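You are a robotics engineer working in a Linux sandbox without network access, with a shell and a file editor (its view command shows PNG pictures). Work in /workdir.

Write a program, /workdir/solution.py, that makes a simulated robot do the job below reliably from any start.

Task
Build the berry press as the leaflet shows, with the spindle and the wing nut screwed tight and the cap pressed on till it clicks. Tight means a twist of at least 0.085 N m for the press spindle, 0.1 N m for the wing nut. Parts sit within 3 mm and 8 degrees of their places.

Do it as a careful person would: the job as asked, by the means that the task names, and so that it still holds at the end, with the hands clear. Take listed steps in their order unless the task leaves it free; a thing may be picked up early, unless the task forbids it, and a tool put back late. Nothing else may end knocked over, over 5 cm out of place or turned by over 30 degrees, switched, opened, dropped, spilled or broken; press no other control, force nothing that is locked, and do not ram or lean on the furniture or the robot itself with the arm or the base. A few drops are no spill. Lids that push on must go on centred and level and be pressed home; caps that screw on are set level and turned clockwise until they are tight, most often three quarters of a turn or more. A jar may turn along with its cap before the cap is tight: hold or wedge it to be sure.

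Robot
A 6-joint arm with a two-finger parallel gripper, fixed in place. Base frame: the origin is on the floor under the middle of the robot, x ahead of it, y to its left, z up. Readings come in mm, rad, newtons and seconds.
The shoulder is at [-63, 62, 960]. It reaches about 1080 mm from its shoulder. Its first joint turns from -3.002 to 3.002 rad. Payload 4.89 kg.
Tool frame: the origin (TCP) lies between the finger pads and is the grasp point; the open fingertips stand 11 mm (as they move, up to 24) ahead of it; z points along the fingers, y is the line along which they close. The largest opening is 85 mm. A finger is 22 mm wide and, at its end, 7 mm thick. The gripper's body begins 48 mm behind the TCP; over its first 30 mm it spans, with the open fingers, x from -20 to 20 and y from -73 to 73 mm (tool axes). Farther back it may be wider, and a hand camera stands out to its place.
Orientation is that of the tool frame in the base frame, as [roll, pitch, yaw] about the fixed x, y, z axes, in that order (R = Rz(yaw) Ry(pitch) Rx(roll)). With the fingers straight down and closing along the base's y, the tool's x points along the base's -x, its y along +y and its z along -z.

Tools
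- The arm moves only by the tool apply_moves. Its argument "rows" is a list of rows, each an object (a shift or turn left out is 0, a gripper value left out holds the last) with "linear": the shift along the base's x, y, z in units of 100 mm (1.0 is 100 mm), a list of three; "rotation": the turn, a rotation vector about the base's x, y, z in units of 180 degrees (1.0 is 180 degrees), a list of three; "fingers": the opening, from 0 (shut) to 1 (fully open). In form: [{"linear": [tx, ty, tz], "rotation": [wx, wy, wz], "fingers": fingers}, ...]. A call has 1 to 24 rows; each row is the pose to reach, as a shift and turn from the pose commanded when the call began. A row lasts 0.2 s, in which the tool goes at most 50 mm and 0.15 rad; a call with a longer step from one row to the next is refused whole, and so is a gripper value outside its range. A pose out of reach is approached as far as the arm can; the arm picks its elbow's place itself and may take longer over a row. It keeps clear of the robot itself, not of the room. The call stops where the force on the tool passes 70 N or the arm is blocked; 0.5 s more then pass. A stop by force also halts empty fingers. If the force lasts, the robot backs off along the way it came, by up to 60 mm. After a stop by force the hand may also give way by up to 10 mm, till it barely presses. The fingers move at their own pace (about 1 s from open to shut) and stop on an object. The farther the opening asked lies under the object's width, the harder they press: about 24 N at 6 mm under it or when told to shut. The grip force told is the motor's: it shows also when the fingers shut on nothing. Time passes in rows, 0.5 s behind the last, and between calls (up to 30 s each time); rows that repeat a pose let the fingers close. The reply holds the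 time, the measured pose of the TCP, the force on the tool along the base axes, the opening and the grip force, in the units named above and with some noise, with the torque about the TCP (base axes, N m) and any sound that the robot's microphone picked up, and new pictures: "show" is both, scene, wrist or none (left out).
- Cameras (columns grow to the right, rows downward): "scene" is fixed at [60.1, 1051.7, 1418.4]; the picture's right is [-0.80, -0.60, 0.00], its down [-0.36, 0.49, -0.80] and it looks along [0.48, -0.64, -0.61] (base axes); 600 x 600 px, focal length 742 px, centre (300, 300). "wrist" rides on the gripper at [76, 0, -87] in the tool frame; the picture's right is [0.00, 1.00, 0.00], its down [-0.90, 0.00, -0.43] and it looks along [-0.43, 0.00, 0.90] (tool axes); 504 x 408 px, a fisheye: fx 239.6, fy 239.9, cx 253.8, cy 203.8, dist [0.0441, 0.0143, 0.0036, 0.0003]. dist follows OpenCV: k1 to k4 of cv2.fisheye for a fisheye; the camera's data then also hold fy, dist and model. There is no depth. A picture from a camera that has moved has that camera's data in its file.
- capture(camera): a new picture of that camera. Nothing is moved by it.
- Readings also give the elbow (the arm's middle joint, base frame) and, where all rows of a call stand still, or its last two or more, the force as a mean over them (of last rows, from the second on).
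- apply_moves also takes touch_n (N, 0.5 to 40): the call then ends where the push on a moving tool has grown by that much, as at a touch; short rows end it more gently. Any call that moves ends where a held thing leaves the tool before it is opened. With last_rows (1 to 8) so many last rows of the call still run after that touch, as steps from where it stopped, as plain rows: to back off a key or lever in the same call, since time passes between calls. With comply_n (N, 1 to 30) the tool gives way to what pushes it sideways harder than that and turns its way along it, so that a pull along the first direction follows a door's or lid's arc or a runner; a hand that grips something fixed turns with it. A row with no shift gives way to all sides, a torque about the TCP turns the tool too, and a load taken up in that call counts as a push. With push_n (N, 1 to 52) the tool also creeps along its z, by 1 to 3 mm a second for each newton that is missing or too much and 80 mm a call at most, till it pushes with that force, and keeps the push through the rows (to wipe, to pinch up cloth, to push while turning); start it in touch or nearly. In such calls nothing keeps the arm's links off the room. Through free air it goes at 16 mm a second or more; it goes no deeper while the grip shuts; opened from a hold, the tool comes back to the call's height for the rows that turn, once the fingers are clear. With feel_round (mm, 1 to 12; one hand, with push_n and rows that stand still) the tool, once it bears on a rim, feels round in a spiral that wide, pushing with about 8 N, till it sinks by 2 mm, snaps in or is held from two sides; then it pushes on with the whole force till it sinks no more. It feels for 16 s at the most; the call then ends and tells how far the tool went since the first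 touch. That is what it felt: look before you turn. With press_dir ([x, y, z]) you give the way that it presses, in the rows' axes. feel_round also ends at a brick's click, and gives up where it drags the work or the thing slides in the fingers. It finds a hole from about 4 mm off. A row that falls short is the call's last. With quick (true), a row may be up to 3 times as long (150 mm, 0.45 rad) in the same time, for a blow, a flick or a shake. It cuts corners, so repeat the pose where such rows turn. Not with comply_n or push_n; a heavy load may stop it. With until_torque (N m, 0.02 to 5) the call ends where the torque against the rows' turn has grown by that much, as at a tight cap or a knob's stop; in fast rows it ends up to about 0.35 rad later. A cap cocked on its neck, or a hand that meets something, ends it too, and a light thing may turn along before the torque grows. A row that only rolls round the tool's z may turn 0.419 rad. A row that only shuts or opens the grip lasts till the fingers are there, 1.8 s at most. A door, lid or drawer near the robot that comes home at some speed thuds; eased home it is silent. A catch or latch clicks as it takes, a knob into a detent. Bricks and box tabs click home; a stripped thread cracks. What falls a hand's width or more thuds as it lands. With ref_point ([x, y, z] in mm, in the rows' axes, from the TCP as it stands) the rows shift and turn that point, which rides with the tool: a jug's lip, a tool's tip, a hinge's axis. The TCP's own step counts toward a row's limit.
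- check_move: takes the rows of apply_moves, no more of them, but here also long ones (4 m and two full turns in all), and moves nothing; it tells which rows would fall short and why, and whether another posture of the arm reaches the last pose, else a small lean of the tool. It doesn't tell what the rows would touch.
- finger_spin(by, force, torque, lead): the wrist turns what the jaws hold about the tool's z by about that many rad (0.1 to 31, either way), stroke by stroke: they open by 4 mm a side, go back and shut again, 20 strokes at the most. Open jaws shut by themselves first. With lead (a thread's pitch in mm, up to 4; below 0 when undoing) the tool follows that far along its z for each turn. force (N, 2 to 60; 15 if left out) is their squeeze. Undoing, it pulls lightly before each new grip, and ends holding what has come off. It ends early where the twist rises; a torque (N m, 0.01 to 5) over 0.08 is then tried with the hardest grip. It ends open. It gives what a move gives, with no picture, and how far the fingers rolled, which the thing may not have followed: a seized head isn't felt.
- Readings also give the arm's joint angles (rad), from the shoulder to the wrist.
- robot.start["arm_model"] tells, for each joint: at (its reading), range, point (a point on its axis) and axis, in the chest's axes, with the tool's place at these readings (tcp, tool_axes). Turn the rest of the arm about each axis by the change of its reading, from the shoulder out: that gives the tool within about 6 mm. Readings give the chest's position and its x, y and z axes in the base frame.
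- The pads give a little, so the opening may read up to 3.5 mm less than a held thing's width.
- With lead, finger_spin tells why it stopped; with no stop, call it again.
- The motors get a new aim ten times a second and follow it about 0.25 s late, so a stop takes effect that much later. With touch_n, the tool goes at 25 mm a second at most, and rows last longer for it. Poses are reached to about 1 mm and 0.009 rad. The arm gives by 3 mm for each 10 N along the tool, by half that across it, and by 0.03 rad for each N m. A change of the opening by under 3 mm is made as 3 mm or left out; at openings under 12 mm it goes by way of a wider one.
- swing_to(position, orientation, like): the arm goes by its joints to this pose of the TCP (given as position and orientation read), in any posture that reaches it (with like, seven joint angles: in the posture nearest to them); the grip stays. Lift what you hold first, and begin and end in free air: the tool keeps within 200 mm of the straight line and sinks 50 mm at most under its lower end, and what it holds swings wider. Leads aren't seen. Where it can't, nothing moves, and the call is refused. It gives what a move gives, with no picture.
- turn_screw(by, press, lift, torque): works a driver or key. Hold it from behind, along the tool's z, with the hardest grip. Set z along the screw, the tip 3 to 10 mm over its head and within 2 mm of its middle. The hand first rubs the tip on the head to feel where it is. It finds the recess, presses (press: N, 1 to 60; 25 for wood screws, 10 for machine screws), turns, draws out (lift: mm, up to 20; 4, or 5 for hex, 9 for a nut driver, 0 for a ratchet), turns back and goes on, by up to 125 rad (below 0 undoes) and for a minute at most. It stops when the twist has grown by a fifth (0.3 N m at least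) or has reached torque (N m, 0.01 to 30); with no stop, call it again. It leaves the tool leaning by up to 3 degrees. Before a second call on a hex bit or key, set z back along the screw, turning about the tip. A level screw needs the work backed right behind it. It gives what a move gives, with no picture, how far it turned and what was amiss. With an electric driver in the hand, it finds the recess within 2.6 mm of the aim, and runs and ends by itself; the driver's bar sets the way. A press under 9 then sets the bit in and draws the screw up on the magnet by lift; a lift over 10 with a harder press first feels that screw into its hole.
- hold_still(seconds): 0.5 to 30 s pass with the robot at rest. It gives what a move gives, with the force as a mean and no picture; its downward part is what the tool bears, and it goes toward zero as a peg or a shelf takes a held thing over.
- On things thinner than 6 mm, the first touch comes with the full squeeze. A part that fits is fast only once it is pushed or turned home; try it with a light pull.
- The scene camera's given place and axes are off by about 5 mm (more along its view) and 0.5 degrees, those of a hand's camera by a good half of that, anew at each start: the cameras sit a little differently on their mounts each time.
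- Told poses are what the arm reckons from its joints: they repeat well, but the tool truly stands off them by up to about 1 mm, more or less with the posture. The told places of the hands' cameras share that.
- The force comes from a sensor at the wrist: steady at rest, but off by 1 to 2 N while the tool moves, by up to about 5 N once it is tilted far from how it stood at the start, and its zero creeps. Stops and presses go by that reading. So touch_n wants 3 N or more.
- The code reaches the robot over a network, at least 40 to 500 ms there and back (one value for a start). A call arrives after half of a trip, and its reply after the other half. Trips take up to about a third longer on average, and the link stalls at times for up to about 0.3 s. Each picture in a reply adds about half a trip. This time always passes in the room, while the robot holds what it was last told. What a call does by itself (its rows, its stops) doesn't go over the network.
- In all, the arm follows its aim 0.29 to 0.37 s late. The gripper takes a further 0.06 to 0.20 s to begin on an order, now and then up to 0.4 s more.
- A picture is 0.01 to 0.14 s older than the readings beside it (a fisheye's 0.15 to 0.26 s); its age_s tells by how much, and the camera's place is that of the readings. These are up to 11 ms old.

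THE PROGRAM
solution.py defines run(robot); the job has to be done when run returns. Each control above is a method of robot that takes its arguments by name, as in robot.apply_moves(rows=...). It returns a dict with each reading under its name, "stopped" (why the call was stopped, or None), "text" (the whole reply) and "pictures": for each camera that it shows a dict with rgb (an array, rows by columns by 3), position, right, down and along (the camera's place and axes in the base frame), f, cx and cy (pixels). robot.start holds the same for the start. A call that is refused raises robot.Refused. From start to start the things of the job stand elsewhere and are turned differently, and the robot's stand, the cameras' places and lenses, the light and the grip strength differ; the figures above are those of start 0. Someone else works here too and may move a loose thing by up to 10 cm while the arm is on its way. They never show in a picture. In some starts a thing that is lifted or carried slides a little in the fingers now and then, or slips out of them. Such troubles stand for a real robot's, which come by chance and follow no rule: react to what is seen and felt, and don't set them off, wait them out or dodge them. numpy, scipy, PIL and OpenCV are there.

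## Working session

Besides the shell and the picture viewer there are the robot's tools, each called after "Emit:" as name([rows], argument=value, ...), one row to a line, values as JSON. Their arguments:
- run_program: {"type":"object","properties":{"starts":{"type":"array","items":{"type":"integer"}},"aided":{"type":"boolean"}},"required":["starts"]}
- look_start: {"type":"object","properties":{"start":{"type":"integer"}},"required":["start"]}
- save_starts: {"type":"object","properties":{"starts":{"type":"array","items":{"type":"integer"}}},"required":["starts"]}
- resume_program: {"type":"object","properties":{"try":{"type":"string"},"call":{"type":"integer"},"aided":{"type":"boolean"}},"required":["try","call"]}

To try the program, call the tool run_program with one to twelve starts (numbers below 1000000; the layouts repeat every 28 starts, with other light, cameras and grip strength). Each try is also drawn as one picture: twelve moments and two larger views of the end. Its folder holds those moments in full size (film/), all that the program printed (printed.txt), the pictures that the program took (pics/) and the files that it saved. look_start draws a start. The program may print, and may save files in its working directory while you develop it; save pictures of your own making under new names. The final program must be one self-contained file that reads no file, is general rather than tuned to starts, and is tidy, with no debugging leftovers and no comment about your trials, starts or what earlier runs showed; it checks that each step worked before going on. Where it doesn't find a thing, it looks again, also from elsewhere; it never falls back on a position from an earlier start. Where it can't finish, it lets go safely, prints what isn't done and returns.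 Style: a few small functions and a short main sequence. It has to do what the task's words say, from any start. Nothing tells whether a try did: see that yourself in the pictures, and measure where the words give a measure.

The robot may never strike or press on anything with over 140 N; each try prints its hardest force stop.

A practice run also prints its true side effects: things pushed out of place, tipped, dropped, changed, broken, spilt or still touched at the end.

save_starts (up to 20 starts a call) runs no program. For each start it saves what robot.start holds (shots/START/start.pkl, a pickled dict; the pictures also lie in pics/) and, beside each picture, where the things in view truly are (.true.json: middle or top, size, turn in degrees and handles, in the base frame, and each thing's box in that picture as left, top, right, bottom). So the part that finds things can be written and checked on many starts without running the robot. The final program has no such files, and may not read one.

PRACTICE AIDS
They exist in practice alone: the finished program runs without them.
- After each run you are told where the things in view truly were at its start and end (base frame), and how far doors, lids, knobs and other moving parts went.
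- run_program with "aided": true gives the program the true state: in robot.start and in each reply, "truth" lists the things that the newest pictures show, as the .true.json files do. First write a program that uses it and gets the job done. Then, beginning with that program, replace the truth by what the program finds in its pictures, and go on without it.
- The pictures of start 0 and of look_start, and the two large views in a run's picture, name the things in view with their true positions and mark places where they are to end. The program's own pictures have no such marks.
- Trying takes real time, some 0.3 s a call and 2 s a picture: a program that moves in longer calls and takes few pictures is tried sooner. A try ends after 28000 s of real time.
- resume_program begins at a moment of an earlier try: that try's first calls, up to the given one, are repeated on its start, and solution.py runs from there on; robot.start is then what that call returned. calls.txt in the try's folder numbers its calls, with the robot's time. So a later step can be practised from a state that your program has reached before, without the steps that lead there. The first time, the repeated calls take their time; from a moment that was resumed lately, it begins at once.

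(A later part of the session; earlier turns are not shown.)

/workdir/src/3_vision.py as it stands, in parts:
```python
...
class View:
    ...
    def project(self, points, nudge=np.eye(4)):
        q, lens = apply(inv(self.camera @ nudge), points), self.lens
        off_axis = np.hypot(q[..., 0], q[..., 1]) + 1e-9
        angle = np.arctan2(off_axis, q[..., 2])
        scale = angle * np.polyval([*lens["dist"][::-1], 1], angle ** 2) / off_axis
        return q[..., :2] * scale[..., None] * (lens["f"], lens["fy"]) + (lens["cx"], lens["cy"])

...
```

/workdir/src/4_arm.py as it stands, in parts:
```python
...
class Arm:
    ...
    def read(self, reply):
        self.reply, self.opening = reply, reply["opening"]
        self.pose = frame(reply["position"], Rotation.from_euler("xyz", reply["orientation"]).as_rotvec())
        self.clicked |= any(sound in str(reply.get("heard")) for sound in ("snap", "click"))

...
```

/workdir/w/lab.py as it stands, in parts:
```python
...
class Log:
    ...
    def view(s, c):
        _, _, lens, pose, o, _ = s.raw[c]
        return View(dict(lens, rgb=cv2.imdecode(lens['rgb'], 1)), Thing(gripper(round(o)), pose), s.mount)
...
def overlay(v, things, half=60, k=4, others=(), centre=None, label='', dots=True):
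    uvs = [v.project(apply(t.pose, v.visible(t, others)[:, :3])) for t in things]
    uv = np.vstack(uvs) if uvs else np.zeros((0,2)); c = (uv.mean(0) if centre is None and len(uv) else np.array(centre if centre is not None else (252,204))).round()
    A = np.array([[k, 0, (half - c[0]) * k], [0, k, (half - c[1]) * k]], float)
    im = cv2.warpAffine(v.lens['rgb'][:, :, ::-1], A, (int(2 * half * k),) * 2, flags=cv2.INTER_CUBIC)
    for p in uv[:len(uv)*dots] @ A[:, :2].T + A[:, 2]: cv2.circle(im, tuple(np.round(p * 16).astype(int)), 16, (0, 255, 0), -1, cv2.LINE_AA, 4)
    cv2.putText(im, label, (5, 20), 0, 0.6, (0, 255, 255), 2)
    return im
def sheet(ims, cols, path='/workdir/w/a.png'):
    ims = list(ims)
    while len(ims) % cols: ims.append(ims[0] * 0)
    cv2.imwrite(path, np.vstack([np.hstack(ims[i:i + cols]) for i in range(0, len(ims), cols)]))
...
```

View /workdir/w/a.png

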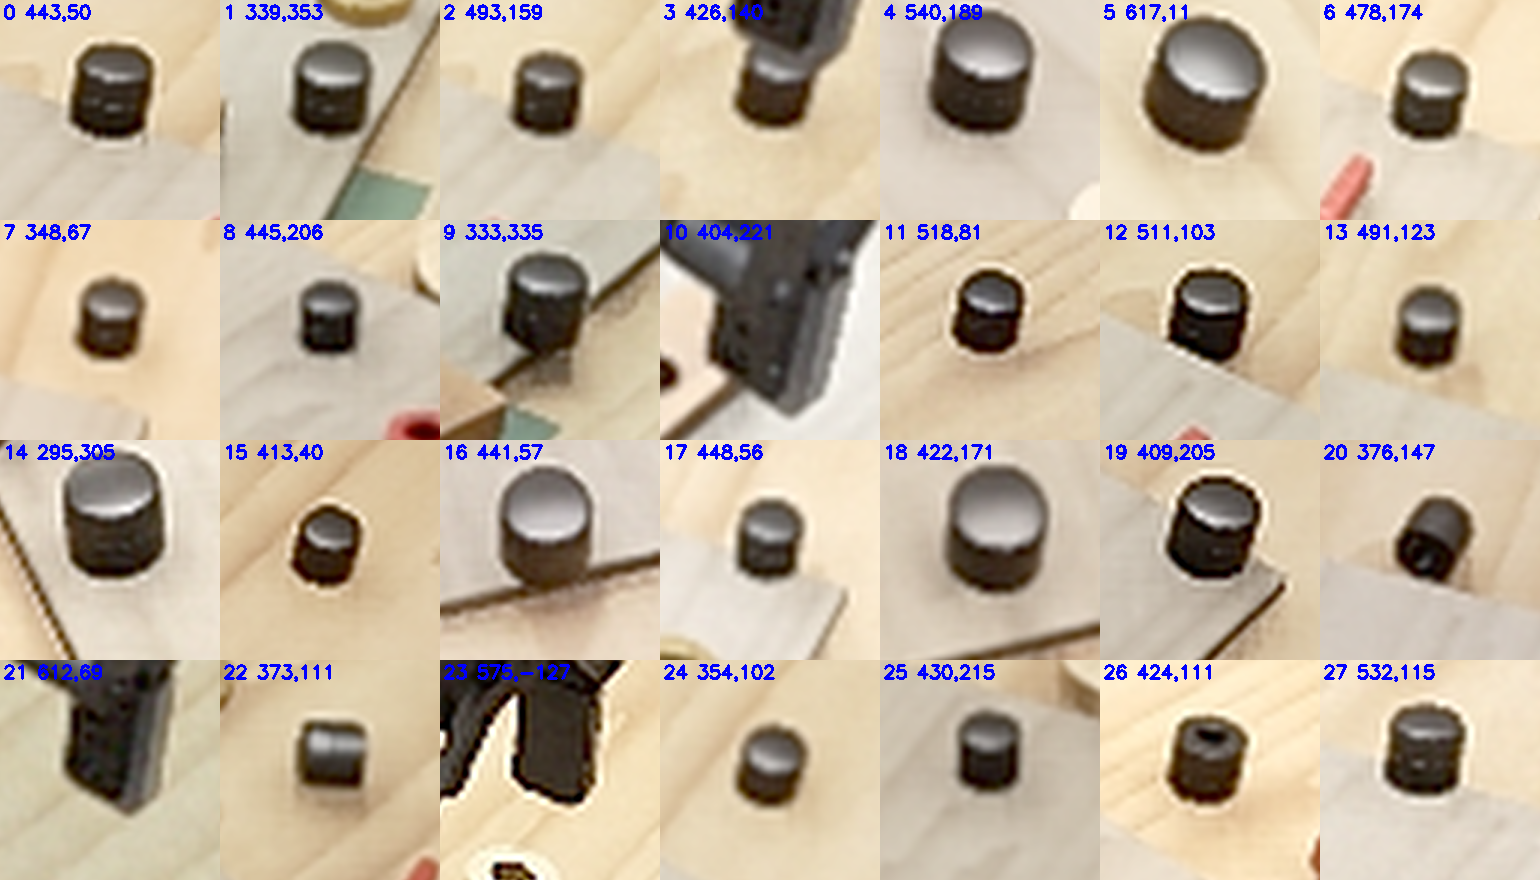

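```bash
cd /workdir; grep -h "finger_spin" runs/018_start*/printed.txt | cut -c1-520; grep -h -c "Trying" runs/018_start*/printed.txt;  grep -h "Trying" runs/018_start[03]/printed.txt; python3 - <<'E'
exec(open('w/lab.py').read())
L=Log('018_start22')
ids=[c for c in L.ids if c>=343][:8]
ims=[]
for c in ids:
    v=L.view(c); uv=v.project(np.array([371,90,751.]))
    im=overlay(v,[],40,4,centre=uv,label=str(c)); ims.append((255*(im/255.)**0.6).astype(np.uint8))
sheet(ims,4)
E
```

```text
[ 608.5 c304]    call finger_spin {'by': 15, 'force': 15, 'torque': 0.12, 'lead': 1.0} stopped: None heard: None [489.5, 438.0, 906.5] F [-0.5, -0.1, 0.2] T [0.02, -0.05, 0.02] o 22.0 []
[ 668.4 c305]    call finger_spin {'by': 15, 'force': 15, 'torque': 0.12, 'lead': 1.0} stopped: None heard: None [489.7, 438.3, 903.6] F [0.1, -0.1, 0.3] T [0.0, 0.03, 0.03] o 22.0 []
[ 712.2 c306]    call finger_spin {'by': 15, 'force': 15, 'torque': 0.12, 'lead': 1.0} stopped: the twist at the wrist rose to the torque asked for heard: None [489.9, 438.6, 902.5] F [0.1, 0.3, -0.1] T [-0.06, 0.04, 0.02] o 22.0 []
[ 605.4 c274]    call finger_spin {'by': 15, 'force': 15, 'torque': 0.12, 'lead': 1.0} stopped: None heard: None [359.6, 552.1, 905.9] F [-0.3, -0.8, 0.5] T [0.14, -0.07, 0.01] o 22.1 []
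[ 665.9 c275]    call finger_spin {'by': 15, 'force': 15, 'torque': 0.12, 'lead': 1.0} stopped: None heard: None [359.5, 552.5, 904.0] F [0.3, -0.8, 0.7] T [0.14, 0.03, 0.01] o 22.1 []
[ 710.3 c276]    call finger_spin {'by': 15, 'force': 15, 'torque': 0.12, 'lead': 1.0} stopped: the twist at the wrist rose to the torque asked for heard: None [360.2, 552.9, 902.9] F [-0.1, -0.9, 0.9] T [0.17, -0.04, 0.02] o 22.1 []
[ 697.2 c290]    call finger_spin {'by': 15, 'force': 15, 'torque': 0.12, 'lead': 1.0} stopped: None heard: None [543.3, 615.0, 905.8] F [0.5, -0.9, -0.5] T [0.15, 0.08, 0.02] o 22.1 []
[ 759.7 c291]    call finger_spin {'by': 15, 'force': 15, 'torque': 0.12, 'lead': 1.0} stopped: None heard: None [543.5, 614.9, 902.8] F [0.3, -0.4, -1.3] T [0.07, 0.05, -0.01] o 22.1 []
[ 805.5 c292]    call finger_spin {'by': 15, 'force': 15, 'torque': 0.12, 'lead': 1.0} stopped: the twist at the wrist rose to the torque asked for heard: None [543.4, 614.9, 902.3] F [0.1, -0.2, -0.9] T [0.07, 0.04, -0.02] o 22.1 []
3
6
0
Trying again: the spindle could not be lined up.
Trying again: the spindle could not be lined up.
Trying again: the spindle could not be lined up.
```

View /workdir/w/a.png

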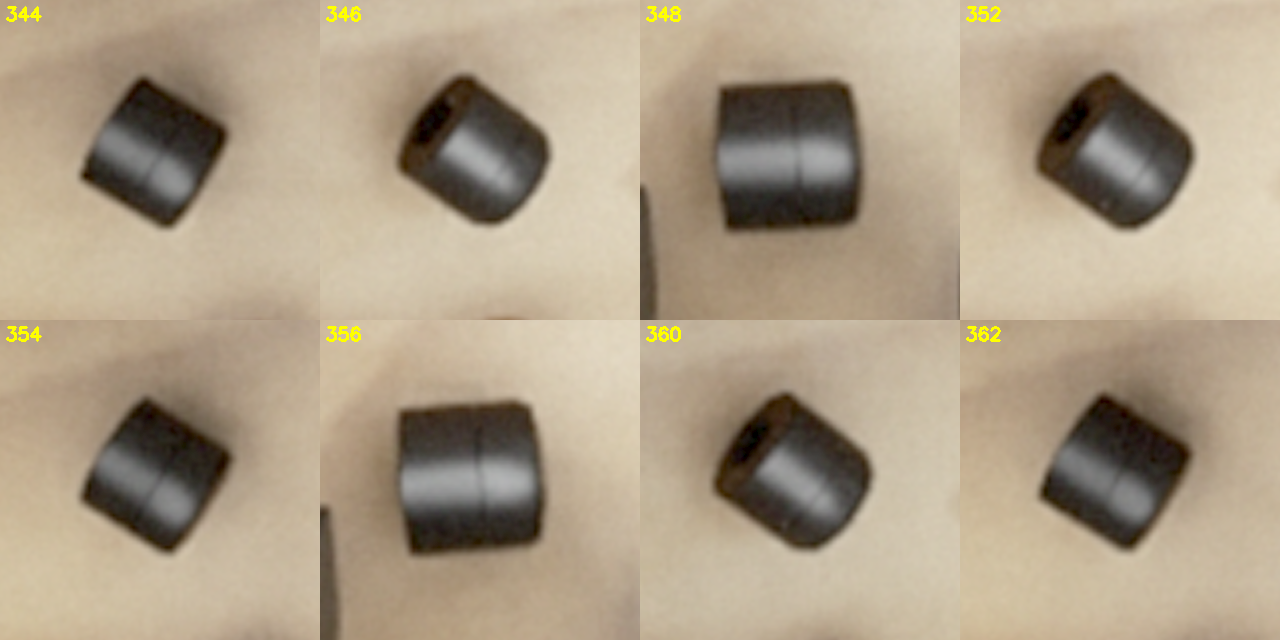

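```bash
cd /workdir && grep -n -A62 "measure True .* spindle" runs/018_start0/printed.txt | cut -c1-170 | head -75; grep -h -A8 "measure True .* spindle" runs/018_start{3,22}/printed.txt | cut -c1-170
```

```text
112:[ 494.8 c259] measure True 0.33 spindle [605.4 284.5 750. ] yaw 0.0 tilt 0.0 s 0.48 d[-0.2  0.6 -0.2] r[0. 0. 0.] [0.19, 0.25]
113-[ 494.8 c259]   grip w 14 yaw 30 lean 0 gap 10.0
114-[ 497.8 c261]   stayed spindle True d[1.3 0.3 0. ] r[0. 0. 0.] s 0.39
115-[ 501.8 c262]   feel 0.4  [-0.1  0.2] F [-0.2, -0.3, 0.0] o 28.1
116-[ 507.7 c266]   load d[-20.   -0.   -2.7] r[-0.  10.3  0. ] o 14.0 
117-[ 507.7 c266]   stayed pan True d[0.6 0.1 0. ] r[ 0.   0.  -0.2] s 0.33
118-[ 510.1 c268]   load d[2.2 0.  2. ] r[ 0.  -1.1  0. ] o 14.0 
119-[ 510.1 c268]   stayed pan True d[0.5 0.2 0. ] r[ 0.   0.  -0.3] s 0.31
120-[ 512.6 c270]   load d[-0.  0.  0.] r[-0.  0. -0.] o 14.0 
121-[ 512.6 c270]   stayed pan True d[0.7 0.4 0. ] r[ 0.  0. -0.] s 0.34
122-[ 514.9 c272]   load d[-18.9  -0.   -2.4] r[-0.   9.7  0. ] o 14.0 
123-[ 514.9 c272]   stayed pan True d[0.8 0.4 0. ] r[ 0.  0. -0.] s 0.33
124-[ 517.4 c274]   load d[2.2 0.  2.5] r[ 0.  -1.1  0. ] o 14.0 
125-[ 517.4 c274]   stayed pan True d[0.5 0.  0. ] r[ 0.   0.  -0.3] s 0.31
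126-Trying again: the spindle could not be lined up.
127-[ 521.0 c277]   load d[-0.  0.  0.] r[-0.  0. -0.] o 14.0 
128-[ 521.0 c277]   stayed pan True d[0.7 0.1 0. ] r[ 0.   0.  -0.1] s 0.34
129-[ 523.3 c279]   load d[-20.   -0.   -2.7] r[-0.  10.3  0. ] o 14.0 
130-[ 523.3 c279]   stayed pan True d[0.5 0.3 0. ] r[ 0.   0.  -0.2] s 0.32
131-[ 525.8 c281]   load d[2.2 0.  2.5] r[ 0.  -1.1  0. ] o 14.0 
132-[ 525.8 c281]   stayed pan True d[0.3 0.1 0. ] r[ 0.   0.  -0.2] s 0.31
133-[ 528.3 c283]   load d[-0.   0.   0.5] r[-0.  0. -0.] o 14.0 
134-[ 528.3 c283]   stayed pan True d[0.7 0.2 0. ] r[ 0.   0.  -0.2] s 0.33
135-[ 530.6 c285]   load d[-20.   -0.   -2.7] r[-0.  10.3  0. ] o 14.0 
136-[ 530.6 c285]   stayed pan True d[0.5 0.3 0. ] r[ 0.   0.  -0.2] s 0.31
137-Trying again: the spindle could not be lined up.
138-[ 534.2 c288]   load d[2.2 0.  2.5] r[ 0.  -1.1  0. ] o 14.0 
139-[ 534.2 c288]   stayed pan True d[0.4 0.2 0. ] r[ 0.   0.  -0.2] s 0.32
140-[ 536.7 c290]   load d[-0.  0.  0.] r[-0.  0. -0.] o 14.0 
141-[ 536.7 c290]   stayed pan True d[0.6 0.4 0. ] r[0. 0. 0.] s 0.33
142-[ 539.0 c292]   load d[-18.9  -0.   -1.9] r[-0.   9.7  0. ] o 14.0 
143-[ 539.0 c292]   stayed pan True d[0.6 0.3 0. ] r[ 0.   0.  -0.2] s 0.34
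144-[ 541.5 c294]   load d[2.2 0.  2.5] r[ 0.  -1.1  0. ] o 14.0 
145-[ 541.5 c294]   stayed pan True d[0.5 0.2 0. ] r[ 0.   0.  -0.3] s 0.31
146-[ 543.9 c296]   load d[-15.6  -0.   -1.9] r[-0.  8.  0.] o 14.0 
147-[ 543.9 c296]   stayed pan True d[0.7 0.1 0. ] r[ 0.   0.  -0.1] s 0.33
148-Trying again: the spindle could not be lined up.
149-[ 547.6 c299]   load d[-0.   0.   1.5] r[-0.  0. -0.] o 14.0 
150-[ 547.6 c299]   stayed pan True d[0.3 0.3 0. ] r[ 0.   0.  -0.3] s 0.33
151-[ 550.0 c301]   load d[-0.  0.  0.] r[-0.  0. -0.] o 14.0 
152-[ 550.0 c301]   stayed pan True d[0.6 0.3 0. ] r[ 0.   0.  -0.2] s 0.32
153-[ 557.0 c303]   feel 2.7 touch [ 0.8 -0.4] F [0.3, 0.0, -2.2] o 14.0
154-[ 608.5 c304]    call finger_spin {'by': 15, 'force': 15, 'torque': 0.12, 'lead': 1.0} stopped: None heard: None [489.5, 438.0, 906.5] F [-0.5, -0.1, 0.2] T [0.02, -0
155-[ 668.4 c305]    call finger_spin {'by': 15, 'force': 15, 'torque': 0.12, 'lead': 1.0} stopped: None heard: None [489.7, 438.3, 903.6] F [0.1, -0.1, 0.3] T [0.0, 0.03
156-[ 712.2 c306]    call finger_spin {'by': 15, 'force': 15, 'torque': 0.12, 'lead': 1.0} stopped: the twist at the wrist rose to the torque asked for heard: None [489.9
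157-[ 720.2 c312]   SITS spindle True d[ 0.1 -0.3  0.4] r[-0.2  0.4 -0. ] s 0.43
158-[ 726.2 c316] measure True 0.65 plate [602.6 164.  749.7] yaw 0.0 tilt 0.0 s 0.63 d[ 0.5  0.  -0. ] r[0. 0. 0.] [0.66, 0.61]
159-[ 726.2 c316]   grip w 29.5 yaw 0 lean 0 gap 10.0
160-[ 729.3 c318]   stayed plate True d[-0.1  0.   0. ] r[0. 0. 0.] s 0.63
161-[ 732.0 c319]   feel 0.4  [-0.3 -0.3] F [0.2, -0.7, 0.9] o 43.6
162-[ 738.9 c323]   load d[-0.   0.  -0.5] r[0. 0. 0.] o 30.1 TRUE [ 1.2 -0.5 -0.7] tilt 0 (nom 0)
163-[ 738.9 c323]   stayed pan True d[0.9 0.3 0. ] r[0. 0. 0.] s 0.32
164-[ 749.9 c326]   feel -0.3  [ 0.4 -0.2] F [0.0, -0.4, 0.1] o 30.1
165-[ 757.9 c332]   SITS plate True d[ 0.5  0.3 -0.2] r[ 0.  -0.1 -0. ] s 0.62
166-[ 763.4 c336] measure True 0.54 block [495.8 257.1 750. ] yaw 91.0 tilt 0.0 s 0.44 d[-0.1 -0.4 -0. ] r[0.  0.  0.2] [0.44, 0.62]
167-[ 763.4 c336]   grip w 28 yaw 91 lean 0 gap 3.3
168-[ 768.5 c338]   stayed block True d[0.2 0.2 0. ] r[0.  0.  0.2] s 0.46
169-[ 771.1 c339]   feel 0.7  [0.1 0.2] F [-0.6, -0.4, 1.1] o 41.6
170-[ 777.8 c343]   load d[-0.   0.  -0.5] r[-0.  0. -0.] o 28.1 TRUE [ 0.5 -0.1 -0.1] tilt 0 (nom 0)
171-[ 777.8 c343]   stayed pan True d[0.5 0.2 0. ] r[0. 0. 0.] s 0.33
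172-[ 784.8 c345]   feel 1.6 touch [-0.1 -0.1] F [0.0, 0.4, 1.7] o 28.1
173-[ 793.0 c351]   SITS block True d[-0.3  0.3  0.8] r[0.2 0.3 0.2] s 0.45
174-[ 798.8 c355] measure True 0.56 block [394.  250.8 750. ] yaw 172.6 tilt 0.0 s 0.49 d[-0.  -0.3  0.2] r[ 0.   0.  -0.1] [0.48, 0.6]
[ 620.9 c280] measure True 0.39 spindle [561.1 430.2 750. ] yaw 0.0 tilt 0.0 s 0.38 d[ 0.1  0.3 -0. ] r[0. 0. 0.] [0.27, 0.18]
[ 620.9 c280]   grip w 14 yaw 30 lean 0 gap 10.0
[ 624.5 c282]   stayed spindle True d[1.7 0.5 0. ] r[0. 0. 0.] s 0.42
[ 629.0 c283]   feel -0.2  [0.1 0. ] F [-0.1, -1.1, -0.3] o 27.6
[ 635.9 c287]   load d[-0.  0.  0.] r[-0.  0. -0.] o 14.0 
[ 635.9 c287]   stayed pan True d[0.3 0.1 0. ] r[0.  0.  0.1] s 0.34
[ 643.5 c289]   feel 3.1 touch [0.2 0.2] F [-0.9, 0.1, -0.8] o 13.6
[ 697.2 c290]    call finger_spin {'by': 15, 'force': 15, 'torque': 0.12, 'lead': 1.0} stopped: None heard: None [543.3, 615.0, 905.8] F [0.5, -0.9, -0.5] T [0.15, 0.08, 
[ 759.7 c291]    call finger_spin {'by': 15, 'force': 15, 'torque': 0.12, 'lead': 1.0} stopped: None heard: None [543.5, 614.9, 902.8] F [0.3, -0.4, -1.3] T [0.07, 0.05, 
--
[ 532.8 c264] measure True 0.37 spindle [509.8 380.8 750. ] yaw 0.0 tilt 0.0 s 0.37 d[-0.1  0.9 -0.1] r[0. 0. 0.] [0.26, 0.19]
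[ 532.8 c264]   grip w 14 yaw 30 lean 0 gap 10.0
[ 535.9 c266]   stayed spindle True d[2.  1.1 0. ] r[0. 0. 0.] s 0.28
[ 539.8 c267]   feel 0.6  [0.1 0.3] F [0.3, -0.4, 1.0] o 27.6
[ 545.6 c271]   load d[-0. -0.  1.] r[-0.  0. -0.] o 13.9 
[ 545.6 c271]   stayed pan True d[0.2 0.  0. ] r[0. 0. 0.] s 0.35
[ 552.6 c273]   feel 3.5 touch [ 0.2 -0.1] F [1.0, -0.1, -1.0] o 13.9
[ 605.4 c274]    call finger_spin {'by': 15, 'force': 15, 'torque': 0.12, 'lead': 1.0} stopped: None heard: None [359.6, 552.1, 905.9] F [-0.3, -0.8, 0.5] T [0.14, -0.07,
[ 665.9 c275]    call finger_spin {'by': 15, 'force': 15, 'torque': 0.12, 'lead': 1.0} stopped: None heard: None [359.5, 552.5, 904.0] F [0.3, -0.8, 0.7] T [0.14, 0.03, 0
```

```bash
cd /workdir && for s in 0 3 22; do echo == $s; grep -h "load d" runs/018_start$s/printed.txt | grep TRUE | cut -c14-120; done; grep -h SITS runs/018_start*/printed.txt | awk '{print $(NF)}' | sort | tr '\n' ' '
```

```text
== 0
  load d[-0.6  0.   0.5] r[0.  0.6 0. ] o 8.8 TRUE [ 0.3 -0.6 -0.2] tilt 1 (nom 0)
  load d[-0.  0.  0.] r[ 0.  0. -0.] o 8.8 TRUE [-0.1 -0.   0.3] tilt 1 (nom 0)
  load d[-0. -0.  0.] r[ 0.  0. -0.] o 8.8 TRUE [-0.4 -0.3  0.1] tilt 0 (nom 0)
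   load d[-0.6  0.   0.5] r[ 0.   0.6 -0. ] o 8.8 TRUE [-0.8 -0.5  0.1] tilt 1 (nom 0)
   load d[ 1.3 -0.   0.5] r[-0.  -1.1  0. ] o 8.8 TRUE [-0.4 -0.2  0.1] tilt 1 (nom 0)
   load d[-0.  0.  0.] r[-0.  0.  0.] o 8.8 TRUE [-1.  -0.2  0. ] tilt 1 (nom 0)
   load d[-0. -0.  0.] r[ 0.  0. -0.] o 8.8 TRUE [ 0.3 -0.7  0.2] tilt 0 (nom 0)
   load d[-2.5 -0.   0.5] r[ 0.   2.3 -0. ] o 8.8 TRUE [ 0.  -0.5  0.1] tilt 1 (nom 0)
   load d[0.6 0.  0.5] r[ 0.  -0.6 -0. ] o 8.8 TRUE [-0.1 -0.2  0.1] tilt 2 (nom 2)
   load d[-0.6 -0.   0.5] r[-0.   0.6 -0. ] o 8.8 TRUE [ 0.1 -1.   0.3] tilt 1 (nom 1)
   load d[0.6 0.  0. ] r[ 0.  -0.6 -0. ] o 8.8 TRUE [ 0.3 -0.4  0. ] tilt 1 (nom 0)
   load d[-1.3  0.   0.5] r[0.  1.1 0. ] o 8.8 TRUE [-0.2 -0.6  0.5] tilt 1 (nom 0)
   load d[-0.3  0.   0.4] r[ 0.   1.7 -0. ] o 12.1 TRUE [-0.8 -0.1 -0.2] tilt 0 (nom 0)
   load d[-0.4  0.   0.1] r[ 0.   2.3 -0. ] o 12.1 TRUE [-1.1 -0.  -0.2] tilt 2 (nom 2)
   load d[-0.   0.  -0.5] r[0. 0. 0.] o 30.1 TRUE [ 1.2 -0.5 -0.7] tilt 0 (nom 0)
   load d[-0.   0.  -0.5] r[-0.  0. -0.] o 28.1 TRUE [ 0.5 -0.1 -0.1] tilt 0 (nom 0)
   load d[ 0.  -0.   0.5] r[-0. -0. -0.] o 28.1 TRUE [ 0.2  0.  -0.3] tilt 0 (nom 0)
   load d[-0.  0.  1.] r[-0.  0.  0.] o 27.2 TRUE [ 0.2 -0.4 -0.9] tilt 0 (nom 0)
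== 3
  load d[-0. -0.  0.] r[-0.  0. -0.] o 22.1 TRUE [ 0.2  0.8 -0.3] tilt 0 (nom 0)
  load d[0.  0.7 0. ] r[ 0.6 -0.   0. ] o 22.1 TRUE [ 0.   0.4 -0.2] tilt 1 (nom 0)
   load d[ 0.  -0.5  0.5] r[-0.6 -0.  -0. ] o 22.1 TRUE [ 0.1  0.5 -0.6] tilt 1 (nom 0)
   load d[ 0.  -0.4  1. ] r[-0.6 -0.  -0. ] o 22.1 TRUE [-0.5  1.2 -0.1] tilt 0 (nom 0)
   load d[ 0.1  0.  -0.5] r[-0.  0. -0.] o 9.2 TRUE [1.  0.9 0.4] tilt 0 (nom 0)
   load d[ 1.2 -0.  -1. ] r[-0.  -1.1  0. ] o 8.7 TRUE [0.9 0.3 0.7] tilt 1 (nom 0)
   load d[ 0.  -0.  -0.5] r[-0. -0. -0.] o 8.7 TRUE [ 1.4  0.8 -0.8] tilt 0 (nom 0)
   load d[ 0. -0.  0.] r[-0. -0.  0.] o 8.7 TRUE [ 1.1 -0.3 -0.2] tilt 1 (nom 0)
   load d[ 0.6 -0.  -0.5] r[-0.  -0.6  0. ] o 8.7 TRUE [0.4 0.5 0.1] tilt 1 (nom 0)
   load d[-1.3 -0.   0. ] r[-0.   1.1 -0. ] o 8.7 TRUE [ 0.5 -0.6  0.8] tilt 0 (nom 0)
   load d[-0.4  0.  -2.8] r[ 0.   2.3 -0. ] o 12.0 TRUE [0.7 0.2 2.4] tilt 2 (nom 0)
   load d[-0.3  0.  -2.6] r[ 0.   1.7 -0. ] o 12.0 TRUE [0.1 0.6 2.4] tilt 0 (nom 2)
   load d[-0.  0.  0.] r[-0.  0. -0.] o 29.9 TRUE [ 0.8 -0.1 -0.1] tilt 0 (nom 0)
   load d[-0.1  0.   0. ] r[0.  0.6 0. ] o 28.1 TRUE [ 0.1  0.1 -0.4] tilt 0 (nom 0)
   load d[ 0. -0.  0.] r[-0. -0.  0.] o 28.1 TRUE [ 0.7 -0.4 -0.8] tilt 0 (nom 0)
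   load d[ 0.4 -0.   0.9] r[-0.  0. -0.] o 28.1 TRUE [ 1.1 -0.6 -0.9] tilt 1 (nom 0)
== 22
  load d[ 0.   0.2 -1. ] r[-0.  0. -0.] o 22.1 TRUE [ 1.3 -0.4  0.4] tilt 0 (nom 0)
  load d[ 0.6 -0.   0.5] r[ 0.  -0.6 -0. ] o 8.9 TRUE [ 0.3  0.4 -0.2] tilt 0 (nom 0)
  load d[ 1.3 -0.   1. ] r[-0.  -1.1 -0. ] o 8.9 TRUE [ 0.1 -0.7  0. ] tilt 1 (nom 0)
   load d[-1.3 -0.   1. ] r[-0.   1.1 -0. ] o 8.9 TRUE [ 0.5 -0.7  0.2] tilt 0 (nom 0)
   load d[-0.6 -0.   1. ] r[-0.   0.6  0. ] o 8.9 TRUE [-0.8  0.1 -0.9] tilt 0 (nom 0)
   load d[-1.3 -0.   1.5] r[ 0.   1.1 -0. ] o 8.9 TRUE [0.1 0.3 0.2] tilt 1 (nom 0)
   load d[-0. -0.  1.] r[ 0.  0. -0.] o 8.9 TRUE [ 0.5 -0.5  0.5] tilt 1 (nom 1)
   load d[-1.3 -0.   0.5] r[-0.   1.1  0. ] o 8.9 TRUE [-0.8 -0.7  0.3] tilt 0 (nom 0)
   load d[ 0.6 -0.   1. ] r[-0.  -0.6  0. ] o 8.9 TRUE [-0.5 -0.8 -0.1] tilt 1 (nom 0)
   load d[-0.   0.   0.5] r[ 0.  0. -0.] o 8.9 TRUE [-0.6  0.3 -0. ] tilt 1 (nom 0)
   load d[-0.6 -0.   1. ] r[-0.   0.6  0. ] o 8.9 TRUE [-0.  -0.5 -0. ] tilt 1 (nom 0)
   load d[0.  0.  0.5] r[-0. -0.  0.] o 12.0 TRUE [-1.  -0.6  0.3] tilt 1 (nom 0)
   load d[0.6 0.  1. ] r[ 0.  -0.6  0. ] o 30.0 TRUE [-0.4 -1.1 -0.3] tilt 1 (nom 0)
   load d[-0.  0. -1.] r[-0.  0. -0.] o 28.1 TRUE [-0.1  0.4  0.4] tilt 0 (nom 0)
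   load d[-0.1  0.   0.5] r[0.  0.6 0. ] o 28.1 TRUE [-0.4 -0.3  0.1] tilt 0 (nom 0)
0.24 0.28 0.29 0.30 0.31 0.32 0.32 0.34 0.35 0.36 0.36 0.37 0.37 0.38 0.38 0.38 0.38 0.38 0.40 0.40 0.41 0.41 0.41 0.42 0.43 0.43 0.43 0.43 0.45 0.45 0.45 0.45 0.46 0.46 0.46 0.47 0.48 0.49 0.50 0.53 0.57 0.58 0.59 0.62 0.62 0.63 0.65 
```

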